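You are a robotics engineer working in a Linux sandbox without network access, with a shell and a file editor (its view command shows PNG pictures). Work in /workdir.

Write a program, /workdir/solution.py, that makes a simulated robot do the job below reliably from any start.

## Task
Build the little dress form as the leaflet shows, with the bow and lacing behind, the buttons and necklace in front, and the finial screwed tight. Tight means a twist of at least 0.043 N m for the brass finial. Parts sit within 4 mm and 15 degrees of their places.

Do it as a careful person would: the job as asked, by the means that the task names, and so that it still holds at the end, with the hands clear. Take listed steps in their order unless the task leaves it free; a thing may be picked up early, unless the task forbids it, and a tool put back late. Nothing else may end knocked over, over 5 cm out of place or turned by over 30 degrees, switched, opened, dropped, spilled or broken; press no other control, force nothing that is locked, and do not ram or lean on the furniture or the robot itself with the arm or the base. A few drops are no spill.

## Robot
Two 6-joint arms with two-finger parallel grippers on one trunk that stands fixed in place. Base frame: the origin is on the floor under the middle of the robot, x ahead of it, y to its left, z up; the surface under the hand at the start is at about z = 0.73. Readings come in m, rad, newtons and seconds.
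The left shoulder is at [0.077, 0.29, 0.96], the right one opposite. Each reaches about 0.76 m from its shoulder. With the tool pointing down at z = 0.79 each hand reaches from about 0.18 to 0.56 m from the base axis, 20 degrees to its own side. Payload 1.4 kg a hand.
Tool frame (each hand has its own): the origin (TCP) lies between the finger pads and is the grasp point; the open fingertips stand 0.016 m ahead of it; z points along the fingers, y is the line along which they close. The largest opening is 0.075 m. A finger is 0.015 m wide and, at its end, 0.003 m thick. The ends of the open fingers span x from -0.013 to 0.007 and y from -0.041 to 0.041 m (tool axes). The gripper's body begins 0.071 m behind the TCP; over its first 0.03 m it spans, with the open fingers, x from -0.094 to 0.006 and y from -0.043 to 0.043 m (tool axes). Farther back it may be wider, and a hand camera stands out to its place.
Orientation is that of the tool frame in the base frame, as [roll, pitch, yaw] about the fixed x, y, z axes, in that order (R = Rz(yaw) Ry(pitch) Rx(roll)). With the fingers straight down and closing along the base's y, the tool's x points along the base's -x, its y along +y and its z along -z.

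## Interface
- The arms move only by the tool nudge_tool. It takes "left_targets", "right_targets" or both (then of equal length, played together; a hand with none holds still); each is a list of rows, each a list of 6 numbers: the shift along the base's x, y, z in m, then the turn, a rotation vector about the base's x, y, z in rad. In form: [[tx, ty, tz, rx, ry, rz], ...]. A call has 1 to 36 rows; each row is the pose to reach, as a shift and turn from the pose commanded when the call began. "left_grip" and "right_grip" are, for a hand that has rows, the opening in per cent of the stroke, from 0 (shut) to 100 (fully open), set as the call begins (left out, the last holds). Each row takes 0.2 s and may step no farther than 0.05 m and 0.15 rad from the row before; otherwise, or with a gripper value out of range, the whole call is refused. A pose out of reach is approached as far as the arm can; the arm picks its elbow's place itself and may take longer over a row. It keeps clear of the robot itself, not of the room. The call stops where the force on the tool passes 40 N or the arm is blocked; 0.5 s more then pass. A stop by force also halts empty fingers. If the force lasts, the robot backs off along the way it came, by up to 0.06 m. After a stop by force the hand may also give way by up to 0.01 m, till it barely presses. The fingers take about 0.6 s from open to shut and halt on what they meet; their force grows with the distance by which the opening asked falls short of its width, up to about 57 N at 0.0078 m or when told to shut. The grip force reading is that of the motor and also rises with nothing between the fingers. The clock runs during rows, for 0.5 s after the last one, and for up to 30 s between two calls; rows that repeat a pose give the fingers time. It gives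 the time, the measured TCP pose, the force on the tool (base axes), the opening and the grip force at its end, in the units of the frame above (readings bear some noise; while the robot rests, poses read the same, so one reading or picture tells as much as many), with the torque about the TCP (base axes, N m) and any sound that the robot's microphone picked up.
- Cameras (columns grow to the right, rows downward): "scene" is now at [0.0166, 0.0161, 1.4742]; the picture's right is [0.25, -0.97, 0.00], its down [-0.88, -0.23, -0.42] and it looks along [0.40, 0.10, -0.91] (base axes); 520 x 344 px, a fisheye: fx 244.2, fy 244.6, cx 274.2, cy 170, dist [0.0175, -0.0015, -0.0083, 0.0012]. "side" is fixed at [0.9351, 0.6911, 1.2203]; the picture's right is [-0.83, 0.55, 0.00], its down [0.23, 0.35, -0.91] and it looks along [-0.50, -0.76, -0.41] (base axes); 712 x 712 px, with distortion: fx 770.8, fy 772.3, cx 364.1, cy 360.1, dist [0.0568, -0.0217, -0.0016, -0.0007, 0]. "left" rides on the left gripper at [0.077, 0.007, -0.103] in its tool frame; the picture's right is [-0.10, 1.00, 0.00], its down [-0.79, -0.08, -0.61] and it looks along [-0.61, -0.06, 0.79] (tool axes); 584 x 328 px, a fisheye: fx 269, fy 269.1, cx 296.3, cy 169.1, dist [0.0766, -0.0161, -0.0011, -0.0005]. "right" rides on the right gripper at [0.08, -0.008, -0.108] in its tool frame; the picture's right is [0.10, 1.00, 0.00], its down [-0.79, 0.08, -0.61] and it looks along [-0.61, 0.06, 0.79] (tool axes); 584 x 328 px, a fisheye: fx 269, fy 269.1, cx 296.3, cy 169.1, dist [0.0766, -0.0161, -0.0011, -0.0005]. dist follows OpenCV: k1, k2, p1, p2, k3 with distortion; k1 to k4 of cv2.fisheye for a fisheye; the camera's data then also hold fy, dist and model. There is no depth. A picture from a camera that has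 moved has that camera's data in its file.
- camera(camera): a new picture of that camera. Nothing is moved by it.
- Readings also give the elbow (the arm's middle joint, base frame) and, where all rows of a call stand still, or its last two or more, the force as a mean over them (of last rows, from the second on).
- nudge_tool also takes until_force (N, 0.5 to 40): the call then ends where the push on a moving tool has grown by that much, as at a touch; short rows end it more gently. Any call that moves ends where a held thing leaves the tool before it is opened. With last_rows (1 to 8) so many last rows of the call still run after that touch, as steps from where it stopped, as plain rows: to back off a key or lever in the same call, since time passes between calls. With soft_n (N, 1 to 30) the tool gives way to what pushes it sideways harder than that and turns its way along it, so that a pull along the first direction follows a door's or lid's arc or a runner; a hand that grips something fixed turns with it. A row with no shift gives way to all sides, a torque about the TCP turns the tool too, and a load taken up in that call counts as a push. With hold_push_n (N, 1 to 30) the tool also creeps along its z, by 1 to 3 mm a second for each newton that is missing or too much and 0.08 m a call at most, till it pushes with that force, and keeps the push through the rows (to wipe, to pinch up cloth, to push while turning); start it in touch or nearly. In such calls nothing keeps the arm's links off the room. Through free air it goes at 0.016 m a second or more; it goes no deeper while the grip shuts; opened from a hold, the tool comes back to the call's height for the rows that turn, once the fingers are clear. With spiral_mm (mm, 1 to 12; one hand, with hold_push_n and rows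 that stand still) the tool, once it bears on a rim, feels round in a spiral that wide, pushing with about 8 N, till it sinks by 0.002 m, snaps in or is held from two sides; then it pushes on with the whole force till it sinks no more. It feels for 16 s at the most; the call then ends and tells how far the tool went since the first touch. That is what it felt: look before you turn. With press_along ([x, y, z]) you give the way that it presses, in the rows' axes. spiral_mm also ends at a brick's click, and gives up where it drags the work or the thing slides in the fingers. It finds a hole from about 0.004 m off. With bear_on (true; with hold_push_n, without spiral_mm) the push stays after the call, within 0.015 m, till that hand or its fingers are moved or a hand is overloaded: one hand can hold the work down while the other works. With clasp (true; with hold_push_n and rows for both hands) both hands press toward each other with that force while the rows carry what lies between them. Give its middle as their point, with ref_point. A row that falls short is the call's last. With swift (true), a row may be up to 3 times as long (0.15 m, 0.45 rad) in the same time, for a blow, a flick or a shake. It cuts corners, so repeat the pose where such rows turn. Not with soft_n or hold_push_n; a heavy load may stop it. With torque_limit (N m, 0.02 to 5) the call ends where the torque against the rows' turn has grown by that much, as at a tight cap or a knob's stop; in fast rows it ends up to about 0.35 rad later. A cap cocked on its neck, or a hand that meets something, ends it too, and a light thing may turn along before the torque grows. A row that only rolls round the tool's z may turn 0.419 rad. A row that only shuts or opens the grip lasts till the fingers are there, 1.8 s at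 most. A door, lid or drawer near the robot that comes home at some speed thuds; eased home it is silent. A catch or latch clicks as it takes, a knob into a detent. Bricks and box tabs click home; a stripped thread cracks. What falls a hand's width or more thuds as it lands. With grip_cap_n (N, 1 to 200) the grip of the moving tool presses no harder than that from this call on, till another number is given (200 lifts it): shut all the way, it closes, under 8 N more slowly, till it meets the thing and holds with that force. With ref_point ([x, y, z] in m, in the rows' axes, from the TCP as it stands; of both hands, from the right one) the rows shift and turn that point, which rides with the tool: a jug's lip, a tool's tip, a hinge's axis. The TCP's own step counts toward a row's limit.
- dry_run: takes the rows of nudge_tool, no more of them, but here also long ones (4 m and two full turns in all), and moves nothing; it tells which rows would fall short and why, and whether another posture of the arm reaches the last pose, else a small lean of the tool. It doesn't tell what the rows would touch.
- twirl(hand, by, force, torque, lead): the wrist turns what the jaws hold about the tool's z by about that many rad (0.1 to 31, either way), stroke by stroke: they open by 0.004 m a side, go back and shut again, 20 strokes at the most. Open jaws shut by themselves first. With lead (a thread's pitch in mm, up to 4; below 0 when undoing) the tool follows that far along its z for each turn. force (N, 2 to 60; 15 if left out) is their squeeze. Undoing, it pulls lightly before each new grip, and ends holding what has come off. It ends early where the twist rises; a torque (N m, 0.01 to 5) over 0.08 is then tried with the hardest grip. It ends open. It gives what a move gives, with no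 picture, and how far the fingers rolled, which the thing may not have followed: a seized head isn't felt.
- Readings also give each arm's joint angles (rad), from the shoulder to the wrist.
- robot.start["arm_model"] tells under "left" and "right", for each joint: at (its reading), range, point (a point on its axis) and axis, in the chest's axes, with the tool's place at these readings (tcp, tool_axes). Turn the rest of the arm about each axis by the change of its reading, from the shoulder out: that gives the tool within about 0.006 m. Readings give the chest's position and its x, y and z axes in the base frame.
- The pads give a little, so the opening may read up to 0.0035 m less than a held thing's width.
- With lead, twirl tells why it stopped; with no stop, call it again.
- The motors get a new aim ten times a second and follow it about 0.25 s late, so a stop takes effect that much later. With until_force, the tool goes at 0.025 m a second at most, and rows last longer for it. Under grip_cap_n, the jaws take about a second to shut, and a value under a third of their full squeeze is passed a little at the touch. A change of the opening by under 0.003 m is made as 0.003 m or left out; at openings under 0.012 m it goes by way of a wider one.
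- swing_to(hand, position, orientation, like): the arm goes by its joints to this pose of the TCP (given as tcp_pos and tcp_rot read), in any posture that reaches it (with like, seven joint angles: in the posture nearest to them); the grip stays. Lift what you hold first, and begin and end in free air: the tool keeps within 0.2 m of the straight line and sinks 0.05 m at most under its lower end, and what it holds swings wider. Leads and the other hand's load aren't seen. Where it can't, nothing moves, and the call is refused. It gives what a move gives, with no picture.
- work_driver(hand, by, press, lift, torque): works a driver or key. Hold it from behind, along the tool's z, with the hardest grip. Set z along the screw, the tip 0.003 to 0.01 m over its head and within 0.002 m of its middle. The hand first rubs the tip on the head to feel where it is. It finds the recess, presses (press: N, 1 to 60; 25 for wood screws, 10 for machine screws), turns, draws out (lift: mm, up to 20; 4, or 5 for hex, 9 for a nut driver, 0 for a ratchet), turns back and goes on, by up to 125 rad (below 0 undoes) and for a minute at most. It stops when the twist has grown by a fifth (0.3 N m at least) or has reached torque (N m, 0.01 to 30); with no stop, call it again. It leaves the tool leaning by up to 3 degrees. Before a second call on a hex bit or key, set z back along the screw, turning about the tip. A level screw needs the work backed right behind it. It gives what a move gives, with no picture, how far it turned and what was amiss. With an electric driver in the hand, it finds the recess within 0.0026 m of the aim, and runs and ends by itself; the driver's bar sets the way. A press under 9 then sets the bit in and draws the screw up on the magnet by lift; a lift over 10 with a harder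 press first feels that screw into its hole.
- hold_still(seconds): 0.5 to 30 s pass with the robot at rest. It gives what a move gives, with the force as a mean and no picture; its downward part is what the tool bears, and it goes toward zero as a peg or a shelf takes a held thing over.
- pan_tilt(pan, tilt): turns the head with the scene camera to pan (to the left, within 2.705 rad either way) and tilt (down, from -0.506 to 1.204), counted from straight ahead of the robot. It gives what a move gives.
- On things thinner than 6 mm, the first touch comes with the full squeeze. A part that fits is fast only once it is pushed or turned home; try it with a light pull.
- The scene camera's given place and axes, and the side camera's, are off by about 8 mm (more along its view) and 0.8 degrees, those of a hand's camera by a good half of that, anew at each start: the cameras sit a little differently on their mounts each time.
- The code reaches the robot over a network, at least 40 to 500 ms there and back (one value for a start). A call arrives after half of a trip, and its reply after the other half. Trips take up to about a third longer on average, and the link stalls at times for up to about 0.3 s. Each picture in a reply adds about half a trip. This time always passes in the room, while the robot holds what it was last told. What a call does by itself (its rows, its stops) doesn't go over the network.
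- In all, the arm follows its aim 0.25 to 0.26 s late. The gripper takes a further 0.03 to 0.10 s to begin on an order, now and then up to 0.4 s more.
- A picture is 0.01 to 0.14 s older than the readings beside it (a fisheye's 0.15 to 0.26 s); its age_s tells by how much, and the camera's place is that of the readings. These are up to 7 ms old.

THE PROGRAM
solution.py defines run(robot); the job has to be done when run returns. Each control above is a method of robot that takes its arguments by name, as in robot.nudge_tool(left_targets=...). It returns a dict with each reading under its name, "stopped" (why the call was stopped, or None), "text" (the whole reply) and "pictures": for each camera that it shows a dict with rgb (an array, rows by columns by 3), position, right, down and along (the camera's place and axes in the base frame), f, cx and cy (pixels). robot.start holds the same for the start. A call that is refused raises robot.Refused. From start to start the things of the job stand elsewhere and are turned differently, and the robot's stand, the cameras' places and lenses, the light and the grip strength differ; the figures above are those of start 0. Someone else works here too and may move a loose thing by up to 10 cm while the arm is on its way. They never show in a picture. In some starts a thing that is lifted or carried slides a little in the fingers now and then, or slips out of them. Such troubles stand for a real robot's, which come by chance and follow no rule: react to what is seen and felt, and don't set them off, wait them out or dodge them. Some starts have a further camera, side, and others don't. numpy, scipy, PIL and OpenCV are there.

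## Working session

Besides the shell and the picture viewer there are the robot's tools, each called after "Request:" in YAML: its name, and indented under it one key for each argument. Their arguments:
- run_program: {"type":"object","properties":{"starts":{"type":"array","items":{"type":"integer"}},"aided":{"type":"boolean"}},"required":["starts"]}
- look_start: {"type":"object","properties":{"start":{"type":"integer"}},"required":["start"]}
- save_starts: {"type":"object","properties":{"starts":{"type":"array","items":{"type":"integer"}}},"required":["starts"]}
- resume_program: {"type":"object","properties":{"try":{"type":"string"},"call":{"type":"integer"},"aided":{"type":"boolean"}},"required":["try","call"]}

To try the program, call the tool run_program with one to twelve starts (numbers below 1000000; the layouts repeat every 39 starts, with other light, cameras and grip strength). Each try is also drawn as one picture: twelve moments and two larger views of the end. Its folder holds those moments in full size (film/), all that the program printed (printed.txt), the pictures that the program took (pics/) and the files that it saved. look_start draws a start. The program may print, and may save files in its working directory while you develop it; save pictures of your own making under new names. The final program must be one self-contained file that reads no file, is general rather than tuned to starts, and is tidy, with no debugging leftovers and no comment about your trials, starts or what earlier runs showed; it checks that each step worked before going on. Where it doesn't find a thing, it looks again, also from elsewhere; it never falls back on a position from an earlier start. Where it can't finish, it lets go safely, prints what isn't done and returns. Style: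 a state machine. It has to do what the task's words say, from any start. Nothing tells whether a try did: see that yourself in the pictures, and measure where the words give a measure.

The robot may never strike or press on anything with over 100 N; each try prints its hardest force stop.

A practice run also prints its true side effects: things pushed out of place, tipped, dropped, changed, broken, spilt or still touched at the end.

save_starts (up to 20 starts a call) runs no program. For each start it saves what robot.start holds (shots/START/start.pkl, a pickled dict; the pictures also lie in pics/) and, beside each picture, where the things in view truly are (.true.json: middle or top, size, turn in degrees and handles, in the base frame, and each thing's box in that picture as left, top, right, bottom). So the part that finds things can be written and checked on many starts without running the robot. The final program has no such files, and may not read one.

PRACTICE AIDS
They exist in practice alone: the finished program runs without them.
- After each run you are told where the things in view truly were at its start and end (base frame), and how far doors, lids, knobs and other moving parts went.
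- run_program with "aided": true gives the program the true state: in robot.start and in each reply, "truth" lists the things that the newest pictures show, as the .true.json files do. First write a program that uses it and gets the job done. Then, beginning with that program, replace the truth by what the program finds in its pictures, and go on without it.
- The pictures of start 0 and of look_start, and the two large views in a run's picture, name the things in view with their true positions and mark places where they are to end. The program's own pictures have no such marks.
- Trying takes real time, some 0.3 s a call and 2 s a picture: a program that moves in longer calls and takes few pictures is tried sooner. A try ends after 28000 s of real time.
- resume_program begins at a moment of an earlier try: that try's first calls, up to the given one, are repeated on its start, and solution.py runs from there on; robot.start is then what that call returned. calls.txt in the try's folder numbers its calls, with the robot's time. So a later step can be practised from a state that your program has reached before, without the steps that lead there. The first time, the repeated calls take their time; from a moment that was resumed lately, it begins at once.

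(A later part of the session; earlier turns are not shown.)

```bash
cd /workdir; ls; ls src dev; wc -l src/*.py dev/*.py
```

```text
__pycache__
ba0.py
ba1.py
core.py
dev
exp
fit0.py
kin0.py
kin1.py
mont.py
pics
runs
shots
solution.py
src
start0
tagged.py
tools_truth.py
vis0.py
dev:
both.sh
build.sh
fitfinger.py
fitshape.py
logged.py
t_arm.py
t_arm2.py
t_bias.py
t_box.py
t_busy.py
t_cal.py
t_crop.py
t_find.py
t_head.py
t_kin.py
t_lay.py
t_ortho.py
t_track.py
t_track2.py
util.py
x_survey.py

src:
10_geometry.py
20_kinematics.py
30_shapes.py
32_tables.py
34_parts.py
40_belief.py
50_vision.py
55_search.py
60_room.py
70_rig.py
75_views.py
   112 src/10_geometry.py
   118 src/20_kinematics.py
   132 src/30_shapes.py
    34 src/32_tables.py
    38 src/34_parts.py
   158 src/40_belief.py
   366 src/50_vision.py
   216 src/55_search.py
   162 src/60_room.py
   132 src/70_rig.py
    43 src/75_views.py
    47 dev/fitfinger.py
   114 dev/fitshape.py
    13 dev/logged.py
    12 dev/t_arm.py
    21 dev/t_arm2.py
    24 dev/t_bias.py
    28 dev/t_box.py
     9 dev/t_busy.py
     7 dev/t_cal.py
     9 dev/t_crop.py
    22 dev/t_find.py
    13 dev/t_head.py
    27 dev/t_kin.py
    11 dev/t_lay.py
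     9 dev/t_ortho.py
    13 dev/t_track.py
    11 dev/t_track2.py
   101 dev/util.py
    13 dev/x_survey.py
  2015 total
```

```bash
cd /workdir; cat src/00* src/10_* src/20_* 2>/dev/null
```

```text
"""Builds the little dress form with two arms and their hand cameras.

The program keeps one Gaussian belief over the errors of both arms and the poses of the
board and of all parts.  Every picture corrects it by the edges of the parts' known shapes.
A planner picks hand, grasp and path on that belief, and a state machine (class Builder)
takes the steps of the leaflet, checking each of them before it goes on.
"""
import copy
from collections import namedtuple

import cv2
import numpy as np
from scipy import ndimage
from scipy.sparse import csgraph
from scipy.spatial.transform import Rotation

cv2.setNumThreads(1)

MM = 0.001
DEG = np.pi / 180
UP = np.array([0.0, 0.0, 1.0])


# ---------------------------------------------------------------------------------------
# Rigid motions.  A pose is a 4 x 4 matrix; all helpers take stacks of them, too.
# ---------------------------------------------------------------------------------------

def rot(vector):
    vector = np.array(vector, float)
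    return Rotation.from_rotvec(vector.reshape(-1, 3)).as_matrix().reshape(vector.shape + (3,))


def rotvec(matrix):
    return Rotation.from_matrix(matrix.reshape(-1, 3, 3)).as_rotvec().reshape(matrix.shape[:-1])


def pose(turn=np.eye(3), place=(0.0, 0.0, 0.0)):
    turn, place = np.asarray(turn, float), np.asarray(place, float)
    result = np.zeros(np.broadcast_shapes(turn.shape[:-2], place.shape[:-1]) + (4, 4))
    result[..., :3, :3], result[..., :3, 3], result[..., 3, 3] = turn, place, 1.0
    return result


def spin(angle, axis=UP):
    """The pose that turns by angle about an axis through the origin."""
    return pose(rot(np.multiply.outer(angle, axis)))


def shift(vector):
    return pose(place=vector)


def invert(frame):
    back = np.swapaxes(frame[..., :3, :3], -1, -2)
    return pose(back, -(back @ frame[..., :3, 3:])[..., 0])


def carry(frame, points):
    """Points given in a frame, in that frame's parent."""
    return points @ np.swapaxes(frame[..., :3, :3], -1, -2) + (
        frame[..., None, :3, 3] if frame.ndim > 2 else frame[:3, 3])


def nudged(frame, step):
    """A pose shifted by step[:3] and turned by step[3:] about its origin, in the parent's axes."""
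    return pose(rot(step[..., 3:]) @ frame[..., :3, :3], frame[..., :3, 3] + step[..., :3])


def gap(start, end):
    """The step that nudges one pose into another."""
    turn = end[..., :3, :3] @ np.swapaxes(start[..., :3, :3], -1, -2)
    return np.concatenate([end[..., :3, 3] - start[..., :3, 3], rotvec(turn)], -1)


def length(vector):
    return np.sqrt(np.einsum("...i,...i->...", vector, vector))


def unit(vector):
    return vector / (length(vector)[..., None] + 1e-12)


def dot(a, b):
    return np.einsum("...i,...i->...", a, b)


def skew(v):
    return np.array([[0, -v[2], v[1]], [v[2], 0, -v[0]], [-v[1], v[0], 0]])


def wrap(angle, period=2 * np.pi):
    return (angle + period / 2) % period - period / 2


def yaw_of(frame):
    return np.arctan2(frame[..., 1, 0] - frame[..., 0, 1], frame[..., 0, 0] + frame[..., 1, 1])


def lean_of(frame):
    return np.arccos(np.clip(frame[..., 2, 2], -1, 1))


def grid(*axes):
    """All combinations of the given values, as one flat array for each."""
    return [a.ravel() for a in np.meshgrid(*axes, indexing="ij")]


def tool_turn(heading, tilt):
    """The tool pointing down, swung by tilt toward heading, with its camera trailing behind."""
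    return spin(heading) @ spin(-tilt, (0.0, 1.0, 0.0)) @ pose(np.diag([-1.0, 1.0, -1.0]))


# ---------------------------------------------------------------------------------------
# The arms' kinematics and bulk.
# ---------------------------------------------------------------------------------------

SIDE = {"left": 1, "right": -1}
OTHER = {"left": "right", "right": "left"}
JOINTS_READ = [0, 1, 3, 4, 5, 6]
JOINT_LOW = np.array([-1.9, -1.3, 0.42, -1.536, 0.035, -2.059])
JOINT_HIGH = np.array([1.9, 2.059, 2.95, 1.536, 3.107, 2.059])
UPPER_ARM, FOREARM, FOREARM_BEND = 0.264, np.hypot(0.245, 0.06), np.arctan2(0.06, 0.245)
SHOULDER_OUT, WRIST_LINK = 0.02, 0.074
WRIST_IN_TOOL = np.array([-0.044, 0.0, -0.1663])
LINK_WEIGHTS = 9.81 * np.array([0.0, 1.47, 0.98, 0.47, 0.4, 0.7])
STROKE = 0.075

Chain = namedtuple("Chain", "tool pivots axes")


def arm_base(side):
    return np.array([0.06, 0.3 * side, 0.96])


def forward(side, q):
    """The tool's pose and each joint's pivot and axis at the joint angles q."""
    cos, sin = np.cos, np.sin
    q1, q2, q3, q4, q5, q6 = np.moveaxis(np.asarray(q, float)[..., None], -2, 0)
    out = np.concatenate([cos(q1), -side * sin(q1), 0 * q1], -1)
    across = np.concatenate([side * sin(q1), cos(q1), 0 * q1], -1)
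    shoulder = arm_base(side) + SHOULDER_OUT * out
    elbow = shoulder + UPPER_ARM * (sin(q2) * out + cos(q2) * UP)
    slope = q2 + q3 - FOREARM_BEND
    knuckle = elbow + FOREARM * (sin(slope) * out + cos(slope) * UP)
    pitch = q2 + q3 + q4
    link, hinge = sin(pitch) * out + cos(pitch) * UP, cos(pitch) * out - sin(pitch) * UP
    wrist = knuckle + WRIST_LINK * link
    z = sin(q5) * link - side * cos(q5) * across
    flank = sin(q5) * across + side * cos(q5) * link
    x, y = cos(q6) * hinge - side * sin(q6) * flank, cos(q6) * flank + side * sin(q6) * hinge
    turn = np.stack([x, y, z], -1)
    pivots = np.stack([arm_base(side) + 0 * out, shoulder, elbow, knuckle, wrist, wrist], -2)
    axes = np.stack([-side * UP + 0 * out, across, across, across, -side * hinge, -side * z], -2)
    return Chain(pose(turn, wrist - turn @ WRIST_IN_TOOL), pivots, axes)


def inverse(side, tool):
    """The joint angles that reach a tool pose; NaN where it is too far."""
    x, z = tool[..., :3, 0], tool[..., :3, 2]
    wrist = tool[..., :3, 3] + tool[..., :3, :3] @ WRIST_IN_TOOL - arm_base(side)
    out = unit(wrist * [1, 1, 0])
    across = np.cross(UP, out)
    sideways = dot(z, across)
    link = unit(z - sideways[..., None] * across)
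    knuckle = wrist - WRIST_LINK * link
    reach, height = dot(knuckle, out) - SHOULDER_OUT, knuckle[..., 2]
    fold = (reach**2 + height**2 - UPPER_ARM**2 - FOREARM**2) / (2 * UPPER_ARM * FOREARM)
    fold = np.where(abs(fold) < 1, np.arccos(np.clip(fold, -1, 1)), np.nan)
    q2 = np.arctan2(reach, height) - np.arctan2(FOREARM * np.sin(fold),
                                                UPPER_ARM + FOREARM * np.cos(fold))
    q3 = fold + FOREARM_BEND
    pitch = np.arctan2(dot(link, out), link[..., 2]) % (2 * np.pi)
    hinge = np.cross(across, link)
    roll = np.arctan2(dot(x, np.cross(z, hinge)), dot(x, hinge))
    return np.stack([-side * np.arctan2(out[..., 1], out[..., 0]), q2, q3, pitch - q2 - q3,
                     np.pi / 2 + side * np.arcsin(np.clip(sideways, -1, 1)), -side * roll], -1)


def joint_room(q):
    """How far the nearest joint is from the end of its range; below zero out of reach."""
    return np.nan_to_num(np.minimum(q - JOINT_LOW, JOINT_HIGH - q).min(-1), nan=-1.0)


def gravity_torques(chain):
    pivots, ahead = chain.pivots, chain.tool[..., None, :3, 2]
    centres = np.concatenate([(pivots[..., :4, :] + pivots[..., 1:5, :]) / 2,
                              pivots[..., 4:, :] + [[0.02], [0.08]] * ahead], -2)
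    moments = np.flip(np.cumsum(np.flip(centres * LINK_WEIGHTS[:, None], -2), -2), -2)
    borne = np.cumsum(LINK_WEIGHTS[::-1])[::-1]
    return dot(chain.axes, np.cross(moments - pivots * borne[:, None], -UP))


def camera_mount(side):
    along, right = np.array([-0.6095, -0.0595 * side, 0.7905]), np.array([-0.0975 * side, 0.9953, 0])
    turn = rot(rotvec(np.stack([right, np.cross(along, right), along], -1)))
    return pose(turn, [0.0798, 0.0078 * side, -0.108])


# Balls (x, y, z, radius in mm, tool frame) that fill a shut finger and the rest of the hand.
FINGER_BALLS = MM * np.array([
    (4.5, 1.5, 14.5, 1.5), (-3, 1.5, 14.5, 1.5), (4, 2.2, 6, 2.5), (-10, 2.2, 6, 2.5),
    (3, 3, -4, 4), (-8, 3, -4, 4), (-18, 3, -4, 4), (1, 4.5, -16, 6), (-13, 4.5, -16, 6),
    (-27, 4.5, -16, 6), (-2, 8, -30, 10), (-21, 8, -30, 10), (-39, 8, -30, 10),
    (-5, 12, -45, 14), (-30, 12, -45, 14), (-55, 12, -45, 14),
    (-7, 13, -63, 16), (-32, 13, -63, 16), (-57, 13, -63, 16), (-80, 13, -63, 16)])
HAND_BALLS = MM * np.array(
    [(x, y, -84, 21) for x in (-8, -44, -80) for y in (-33, 0, 33)]
    + [(-44, 0, -112, 35), (-44, 0, -142, 36), (-44, 0, -172, 42), (-82, 0, -106, 21),
       (5, 0, -118, 11), (26, 0, -116, 11), (47, 0, -114, 11), (66, 0, -112, 14),
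       (84, 0, -112, 25)])


def hand_balls(width):
    finger = FINGER_BALLS + [0, width / 2, 0, 0]
    return np.vstack([finger, finger * [1, -1, 1, 1], HAND_BALLS])


def arm_balls(side, q, riders):
    """Centres and radii of balls round the arm's links and of those that ride on its tool."""
    chain = forward(side, q)
    _, shoulder, elbow, knuckle, wrist, _ = np.moveaxis(chain.pivots, -2, 0)
    hinge = side * chain.axes[..., 4, :]
    crook = elbow + 0.06 * np.cross(unit(knuckle - elbow), chain.axes[..., 2, :])
    links = [wrist + 0.052 * hinge, knuckle + 0.03 * hinge, knuckle, elbow]
    links += [crook + share * (knuckle - crook) for share in (0.1, 0.35, 0.6, 0.8)]
    links += [shoulder + share * (elbow - shoulder) for share in (0.5, 0.75)]
    radii = np.r_[riders[:, 3], 0.042, 0.04, 0.045, 0.055, [0.046] * 6]
    return np.concatenate([carry(chain.tool, riders[:, :3]), np.stack(links, -2)], -2), radii
```

```bash
cd /workdir; cat src/30_* src/32_* src/34_* src/40_*
```

```text
# ---------------------------------------------------------------------------------------
# The shapes of the parts, as far as pictures show their edges.  Sizes are given in mm.
# A part's origin is the middle of its underside; its z points up and its y to the back.
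# ---------------------------------------------------------------------------------------

OUTLINE, CREASE, WIRE, RIM = range(4)
Contour = namedtuple("Contour", "points normals spacing kind")


def spread_along(start, end, step):
    count = max(1, int(round(length(end - start) / step)))
    return start + (np.arange(count)[:, None] + 0.5) / count * (end - start), (end - start) / count


class Shape:
    """An elliptic loft, rows of (z, half width, half depth, middle's y), with further edges."""

    def __init__(self, rows=None):
        self.edges = np.zeros((0, 13))
        self.rows = self.skin = None
        if rows is not None:
            self._loft(MM * np.array([r if len(r) == 4 else (r[0], r[1], r[1], 0) for r in rows]))

    def _add(self, points, step, one, other, kind=OUTLINE):
        """Edge samples, each with its length along the edge and the normals on either side."""
        columns = np.broadcast_arrays(points, step, one, other)
        block = np.concatenate(columns, -1).reshape(-1, 12)
        self.edges = np.vstack([self.edges, np.c_[block, np.full(len(block), kind)]])

    def _loft(self, rows):
        self.rows, self.body_height = rows, rows[-1, 0]
        count = 4 * int(6 + rows[:, 1].max() / (2.5 * MM))
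        angle = np.arange(count)[:, None] * 2 * np.pi / count
        circle, onward = np.c_[np.cos(angle), np.sin(angle)], np.c_[-np.sin(angle), np.cos(angle)]
        rings = [np.c_[circle * (a, b) + (0, y), np.full(count, z)] for z, a, b, y in rows]
        steps = [np.c_[onward * (a, b), np.zeros(count)] * 2 * np.pi / count for _, a, b, _ in rows]
        bands = [unit(np.cross(steps[i] + steps[i + 1], rings[i + 1] - rings[i]))
                 for i in range(len(rows) - 1)]
        for ring, step, below, above in zip(rings, steps, [-UP] + bands, bands + [UP]):
            self._add(ring, step, below, above)
        skin = []
        for low, high, normal in zip(rings, rings[1:], bands):
            pieces = max(1, int(round(length(high - low).mean() / (1.5 * MM))))
            skin += [np.c_[low + (k + 0.5) / pieces * (high - low), (high - low) / pieces, normal]
                     for k in range(pieces)]
        self.skin = np.array(skin)

    def with_line(self, corners, outward, facing, kind=OUTLINE, step=2.0):
        """The edge of a thin sheet that faces one way and ends toward outward."""
        corners, facing = MM * np.array(corners, float), np.array(facing, float)
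        for start, end in zip(corners, corners[1:]):
            side = 1e-3 * np.array(outward, float)
            self._add(*spread_along(start, end, step * MM), side + facing, side - facing, kind)
        return self

    def with_peg(self, base, half, rise, chamfer):
        """A square peg with a chamfered top."""
        base, half, rise, chamfer = MM * np.array([base, half, rise, chamfer])
        self.rows = np.vstack([self.rows, [(z, half, half, 0) for z in (base + 1e-5, base + rise)]])
        for out in np.array([(1, 0, 0), (0, 1, 0), (-1, 0, 0), (0, -1, 0)], float):
            along, bevel = np.cross(UP, out), unit(out + UP)
            corner, shoulder = half * (out + along), (base + rise - chamfer) * UP
            self._add(*spread_along(corner + base * UP, corner + shoulder, 1.5 * MM), out, along)
            for size, level, one, other in ((half, shoulder, out, bevel),
                                            (half - chamfer, (base + rise) * UP, bevel, UP)):
                ends = size * (out - along) + level, size * (out + along) + level
                self._add(*spread_along(*ends, 1.5 * MM), one, other)
        return self

    def with_cage(self, low, high, tape):
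        """Two wire rings (radius, z), four spokes, and eight tapes (two radii, two z, width)."""
        angle = np.arange(128)[:, None] * np.pi / 64
        out = np.c_[np.cos(angle), np.sin(angle), 0 * angle]
        along = np.cross(UP, out)
        clear = abs(wrap(angle[:, 0], np.pi / 4)) > 0.07
        for radius, z in MM * np.array([low, high]):
            self._add((radius * out + z * UP)[clear], (along * radius * np.pi / 64)[clear],
                      UP, -UP, WIRE)
        for i in range(0, 128, 16):
            if i % 32 == 0:
                ends = np.outer([14, high[0] - 4], out[i]) + low[1] * UP
                self.with_line(ends, along[i], UP, WIRE, 3.0)
            ends = np.outer(tape[:2], out[i]) + np.outer(tape[2:4], UP)
            half = tape[4] / 2 * along[i]
            self.with_line(ends + half, along[i], out[i], step=3.5)
            self.with_line(ends - half, -along[i], out[i], step=3.5)
            self.with_line([ends[1] - half, ends[1] + half], UP, out[i], step=5.0)
        return self

    def contour(self, eye):
        """The edges that face an eye: points, normals across the view, lengths and kinds."""
        points, step, one, other = (self.edges[:, i:i + 3] for i in (0, 3, 6, 9))
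        kind, view = self.edges[:, 12].astype(int), unit(eye - points)
        first, second = dot(one, view), dot(other, view)
        crease = (np.minimum(first, second) > 0.15) & (dot(one, other) < 0.6)
        shown = (first * second < 0) | crease
        normals = unit(np.cross(step, view))
        normals *= np.sign(dot(normals, one + other) + 1e-12)[:, None]
        found = [a[shown] for a in (points, normals, step, np.where(crease, CREASE, kind))]
        if self.skin is not None:
            facing = dot(self.skin[..., 6:], eye - self.skin[..., :3])
            i, j = np.nonzero(facing * np.roll(facing, -1, 1) < 0)
            k = (j + 1) % facing.shape[1]
            share = (facing[i, j] / (facing[i, j] - facing[i, k]))[:, None]
            limb = self.skin[i, j] * (1 - share) + self.skin[i, k] * share
            more = limb[:, :3], unit(limb[:, 6:]), limb[:, 3:6], np.full(len(i), OUTLINE)
            found = [np.concatenate(pair) for pair in zip(found, more)]
        across = length(np.cross(found[2], unit(eye - found[0])))
        return Contour(found[0], found[1], across, found[3])

    def holds(self, points, inset=0.0):
        """Which points lie inside the loft."""
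        z = points[..., 2]
        a, b, y = (np.interp(z, self.rows[:, 0], self.rows[:, i]) for i in (1, 2, 3))
        a, b = np.maximum(a - inset, 1e-6), np.maximum(b - inset, 1e-6)
        inside = (points[..., 0] / a) ** 2 + ((points[..., 1] - y) / b) ** 2 < 1
        return inside & (z > self.rows[0, 0] + inset) & (z < self.rows[-1, 0] - inset)

    def hides(self, points, eye):
        """Which points the loft hides from an eye."""
        middle = self.rows[-1, 0] / 2 * UP
        size = np.hypot(self.rows[:, 1].max(), middle[2])
        view = unit(eye - points)
        nearest = dot(middle - points, view)
        near = (length(points + nearest[:, None] * view - middle) < size) & (nearest > -size)
        start = np.maximum(nearest[near] - size, 1.5 * MM)[:, None]
        along = start + (nearest[near, None] + size - start) * np.linspace(0, 1, 16)
        near[near] = self.holds(points[near, None] + along[..., None] * view[near, None],
                                0.3 * MM).any(1)
        return near


PEG = (4.5, 11.0, 1.5)
PEG_RISE = PEG[1] * MM
WIRE_RADIUS = 1.4 * MM
HUB = [(0, 10.35), (22, 10.35)]
LOFTS = {
    "foot": [(0, 46.7), (5.8, 46.9), (9.7, 35), (13, 17.5), (16, 13.5)],
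    "column": [(0, 12.9), (2.3, 12.9), (5.3, 11.1), (13.6, 10.7), (18.8, 13.3), (22.4, 11.2),
               (26.8, 10.1), (29.3, 11.8), (30, 11.8)],
    "large hoop": HUB,
    "middle hoop": HUB,
    "small hoop": HUB,
    "hip": [(0, 28.2, 22.3, 2.8), (5.4, 29.1, 23.9, 3.2), (13.5, 27.3, 22.2, 2.8),
            (21.7, 22.7, 17.8, 1.1), (28, 19.1, 14.6, 0.4)],
    "corset": [(0, 18.9, 14.5, 0.3), (8.8, 16.8, 13, 1.1), (20.9, 20.3, 15.8, -0.1),
               (32, 23.8, 18.9, -2.6)],
    "bust": [(0, 23.7, 18.8, -2.2), (4.9, 24.1, 20, -3.1), (12.6, 25.5, 18.4, -1.7),
             (19.3, 27.7, 16.1, -0.4), (24.8, 28.4, 13.6, 0.3), (31.2, 17.3, 11.3, 0.3),
             (34, 9.7, 10.3, 0.1)],
    "neck": [(0, 10.6), (6.3, 10.1), (12.8, 10.5), (15.2, 11.4), (18, 11.3), (18.1, 2.8),
             (24.7, 2.8), (26.3, 1.9)],
    "finial": [(0, 8.75), (10.2, 8.75), (10.4, 4.9), (13.9, 8), (17.8, 6.9), (22, 1.6)],
}
CAGES = {
    "large hoop": ((65.3, 2.7), (60.3, 13.2), (68.7, 58.2, 0.6, 21.6, 6.5)),
    "middle hoop": ((54.2, 2.7), (48.7, 13.2), (57.4, 46.1, 0.6, 21.6, 6.5)),
    "small hoop": ((42.1, 2.7), (35, 13.2), (46.1, 31.2, 0.6, 21.6, 6.5)),
}
# The pad's edge and the back edge of each shut finger, from the tip on, in the tool frame.
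FINGER_EDGES = {
    1: ([(5, 0.3, 16.2), (-5.5, 0.3, 17), (-17.3, 0.1, 3), (-35.3, 1.3, -16.9)],
        [(5.8, 2.7, 15.9), (5.6, 5.4, 2), (5.7, 7.8, -11.4), (5.7, 17.2, -33.7)]),
    -1: ([(4.9, 0.3, 15.9), (-5.1, 0.3, 15.6), (-18, 0.3, 1.6), (-35.3, 1.4, -17.7)],
         [(5.8, 2.7, 16), (5.8, 5.2, 2.1), (5.9, 7.5, -11.3), (6.1, 15, -30.3)]),
}
BOARD_TOP, BOARD_THICKNESS = 0.739, 0.009
BOARD_HALF, BAIZE_HALF = np.array([0.43, 0.165]), np.array([0.42, 0.155])

ORDER = list(LOFTS)
FACED = ("hip", "corset", "bust")
HEIGHT = {name: MM * (18 if name == "neck" else rows[-1][0]) for name, rows in LOFTS.items()}
RADIUS = {name: MM * (CAGES[name][2][0] if name in CAGES else max(row[1] for row in rows))
          for name, rows in LOFTS.items()}


def part_shape(name):
    shape = Shape(LOFTS[name])
    if name not in ("neck", "finial"):
        shape.with_peg(HEIGHT[name] / MM, *PEG)
    return shape.with_cage(*CAGES[name]) if name in CAGES else shape


def board_shape():
    shape = Shape()
    for out in np.array([(1, 0, 0), (0, 1, 0), (-1, 0, 0), (0, -1, 0)]):
        half, along = np.r_[BAIZE_HALF, 0] / MM, np.cross(UP, out)
        shape.with_line([out * half + way * along * (half - 12) for way in (-1, 1)], out, UP, RIM, 8.0)
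    return shape


def finger_shape(width):
    shape = Shape()
    for side, edges in FINGER_EDGES.items():
        pad, back = (np.add(edge, (0, width / MM / 2, 0)) * (1, side, 1) for edge in edges)
        shape.with_line(pad, (0, -side, 0), (0.6, 0, -0.8))
        shape.with_line(back, (0, side, 0), (0.6, 0, -0.8))
        shape.with_line([pad[0], back[0]], (0.8, 0, 0.6), (0.6, 0, -0.8), step=1.0)
    return shape


SHAPES = {name: part_shape(name) for name in ORDER} | {"board": board_shape()}


# ---------------------------------------------------------------------------------------
# The belief: a Kalman filter over the arms' errors and a tree of poses.
# ---------------------------------------------------------------------------------------

Posture = namedtuple("Posture", "q sense width")

# An arm's errors: for each joint an offset, a sag for each N m, its play and what is left
# over and changes with each move; then a shift of the whole arm.
ARM_MEAN = DEG * np.r_[np.zeros(6), 0, 0.03, 0.09, 0.2, 0.1, 0, np.full(6, 0.06), np.zeros(9)]
ARM_SIGMA = np.r_[DEG * np.array([0.7, 0.7, 0.7, 2.7, 2.7, 2.7, 0, 0.02, 0.04, 0.12, 0.15, 0]),
                  np.full(6, 0.07 * DEG), DEG * np.array([0.12, 0.13, 0.12, 0.16, 0.18, 0.2]),
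                  np.full(3, 0.012)]
SLACK, SLACK_SPAN = slice(18, 24), 0.05


def sigmas(across, up, lean, yaw):
    """The uncertainty of a pose, from mm and degrees."""
    return np.array([across * MM, across * MM, up * MM, lean * DEG, lean * DEG, yaw * DEG])


class Belief:
    """Named values with one joint covariance.  A pose is kept in its parent's frame."""

    def __init__(self):
        self.value, self.parent, self.slot, self.posture = {}, {}, {}, {}
        self.cov = np.zeros((0, 0))
        for hand, side in SIDE.items():
            self.put(hand, ARM_MEAN, ARM_SIGMA)
            self.put(hand + " camera", camera_mount(side), sigmas(3.7, 4.7, 0.45, 0.4), hand)

    def copy(self):
        twin = object.__new__(Belief)
        twin.__dict__ = {key: item.copy() for key, item in self.__dict__.items()}
        return twin

    def restore(self, earlier):
        self.__dict__ = earlier.copy().__dict__

    def put(self, name, value, sigma, parent=None):
        """Sets a value anew, forgetting all that was known of it."""
        if name not in self.slot:
            self.slot[name] = slice(len(self.cov), len(self.cov) + len(sigma))
            self.cov = np.pad(self.cov, (0, len(sigma)))
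        own = self.slot[name]
        self.value[name], self.parent[name] = value, parent
        self.cov[own] = self.cov[:, own] = 0
        self.cov[own, own] = np.diag(np.square(sigma))

    def forget(self, name):
        self.value.pop(name, None)
        self.parent.pop(name, None)

    def parts(self):
        return [name for name in ORDER if name in self.value]

    def root(self, name):
        """The lowest part of those that a part is built on."""
        return self.root(self.parent[name]) if self.parent[name] in ORDER else name

    def held(self, hand):
        return next((name for name in self.parts() if self.parent[name] == hand), None)

    def correct(self, step):
        for name, value in self.value.items():
            own = step[self.slot[name]]
            self.value[name] = value + own if name in SIDE else nudged(value, own)

    def move_arm(self, hand, posture):
        """Takes over new readings; the joints' slack changes the more, the farther they went."""
        went = abs(posture.q - self.posture[hand].q) if hand in self.posture else np.ones(6)
        kept = np.exp(-went / SLACK_SPAN)
        slack = np.arange(len(self.cov))[self.slot[hand]][SLACK]
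        self.cov[slack] *= kept[:, None]
        self.cov[:, slack] *= kept
        self.cov[slack, slack] += (1 - kept**2) * ARM_SIGMA[SLACK] ** 2
        self.value[hand] = self.value[hand].copy()
        self.value[hand][SLACK] *= kept
        self.posture[hand] = posture

    def shake_arm(self, hand, factor):
        """Allows for the joints lying so many times farther off their readings than usual."""
        slack = np.arange(len(self.cov))[self.slot[hand]][SLACK]
        self.cov[slack, slack] += (factor * ARM_SIGMA[SLACK]) ** 2

    @staticmethod
    def joint_terms(hand, q, sense, went=0.0):
        """What each of an arm's four kinds of joint error is multiplied by."""
        torques = gravity_torques(forward(SIDE[hand], q))
        return np.stack(np.broadcast_arrays(1.0, torques, -sense, np.exp(-went / SLACK_SPAN)), -2)

    def joint_error(self, hand, q, sense, went=0.0):
        return (self.joint_terms(hand, q, sense, went) * self.value[hand][:24].reshape(4, 6)).sum(-2)

    def joints(self, hand):
        """The arm's true joint angles."""
        q, sense, _ = self.posture[hand]
        return q + self.joint_error(hand, q, sense)

    def arm_shift(self, hand):
        return self.value[hand][24:]

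    def solve(self, hand, tool):
        """The true joint angles that bring the tool to a pose."""
        return inverse(SIDE[hand], shift(-self.arm_shift(hand)) @ tool)

    def place(self, name):
        """The pose of a thing, or of a hand's tool, in the base frame."""
        if name is None:
            return np.eye(4)
        if name in SIDE:
            return shift(self.arm_shift(name)) @ forward(SIDE[name], self.joints(name)).tool
        return self.place(self.parent[name]) @ self.value[name]

    def motion(self, name):
        """How a thing moves (about the base's origin) with each number of the belief."""
        if name is None:
            return np.zeros((6, len(self.cov)))
        result = self.motion(self.parent[name])
        if name in SIDE:
            chain = forward(SIDE[name], self.joints(name))
            joints = np.c_[np.cross(chain.pivots + self.arm_shift(name), chain.axes), chain.axes].T
            terms = self.joint_terms(name, *self.posture[name][:2])
            result[:, self.slot[name]] = np.hstack([joints * term for term in terms] + [np.eye(6, 3)])
        else:
            result[:, self.slot[name]] = self._own_motion(name)
        return result

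    def _own_motion(self, name):
        above = self.place(self.parent[name])
        turn, origin = above[:3, :3], carry(above, self.value[name][:3, 3])
        return np.block([[turn, skew(origin) @ turn], [np.zeros((3, 3)), turn]])

    def hand_over(self, name, parent):
        """Lets a thing, where it is now, ride on another one."""
        relative = self.motion(name) - self.motion(parent)
        self.value[name] = invert(self.place(parent)) @ self.place(name)
        self.parent[name] = parent
        change = np.eye(len(self.cov))
        change[self.slot[name]] = np.linalg.solve(self._own_motion(name), relative)
        self.cov = change @ self.cov @ change.T

    def loosen(self, name, sigma, about=None):
        """Allows for a thing having moved in its parent's frame, turning about a point there."""
        lever = np.zeros(3) if about is None else about - self.value[name][:3, 3]
        effect = np.block([[np.eye(3), skew(lever)], [np.zeros((3, 3)), np.eye(3)]]) * sigma
        self.cov[self.slot[name], self.slot[name]] += effect @ effect.T

    def pin(self, name, value, sigma):
        """Takes in that a thing has this pose in its parent's frame, as surely as sigma says."""
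        own = self.slot[name]
        gain = self.cov[:, own] @ np.linalg.inv(self.cov[own, own] + np.diag(np.square(sigma)))
        self.correct(gain @ gap(self.value[name], value))
        self.cov = self.cov - gain @ self.cov[own]

    def doubt(self, name):
        return np.sqrt(np.diag(self.cov)[self.slot[name]])
```

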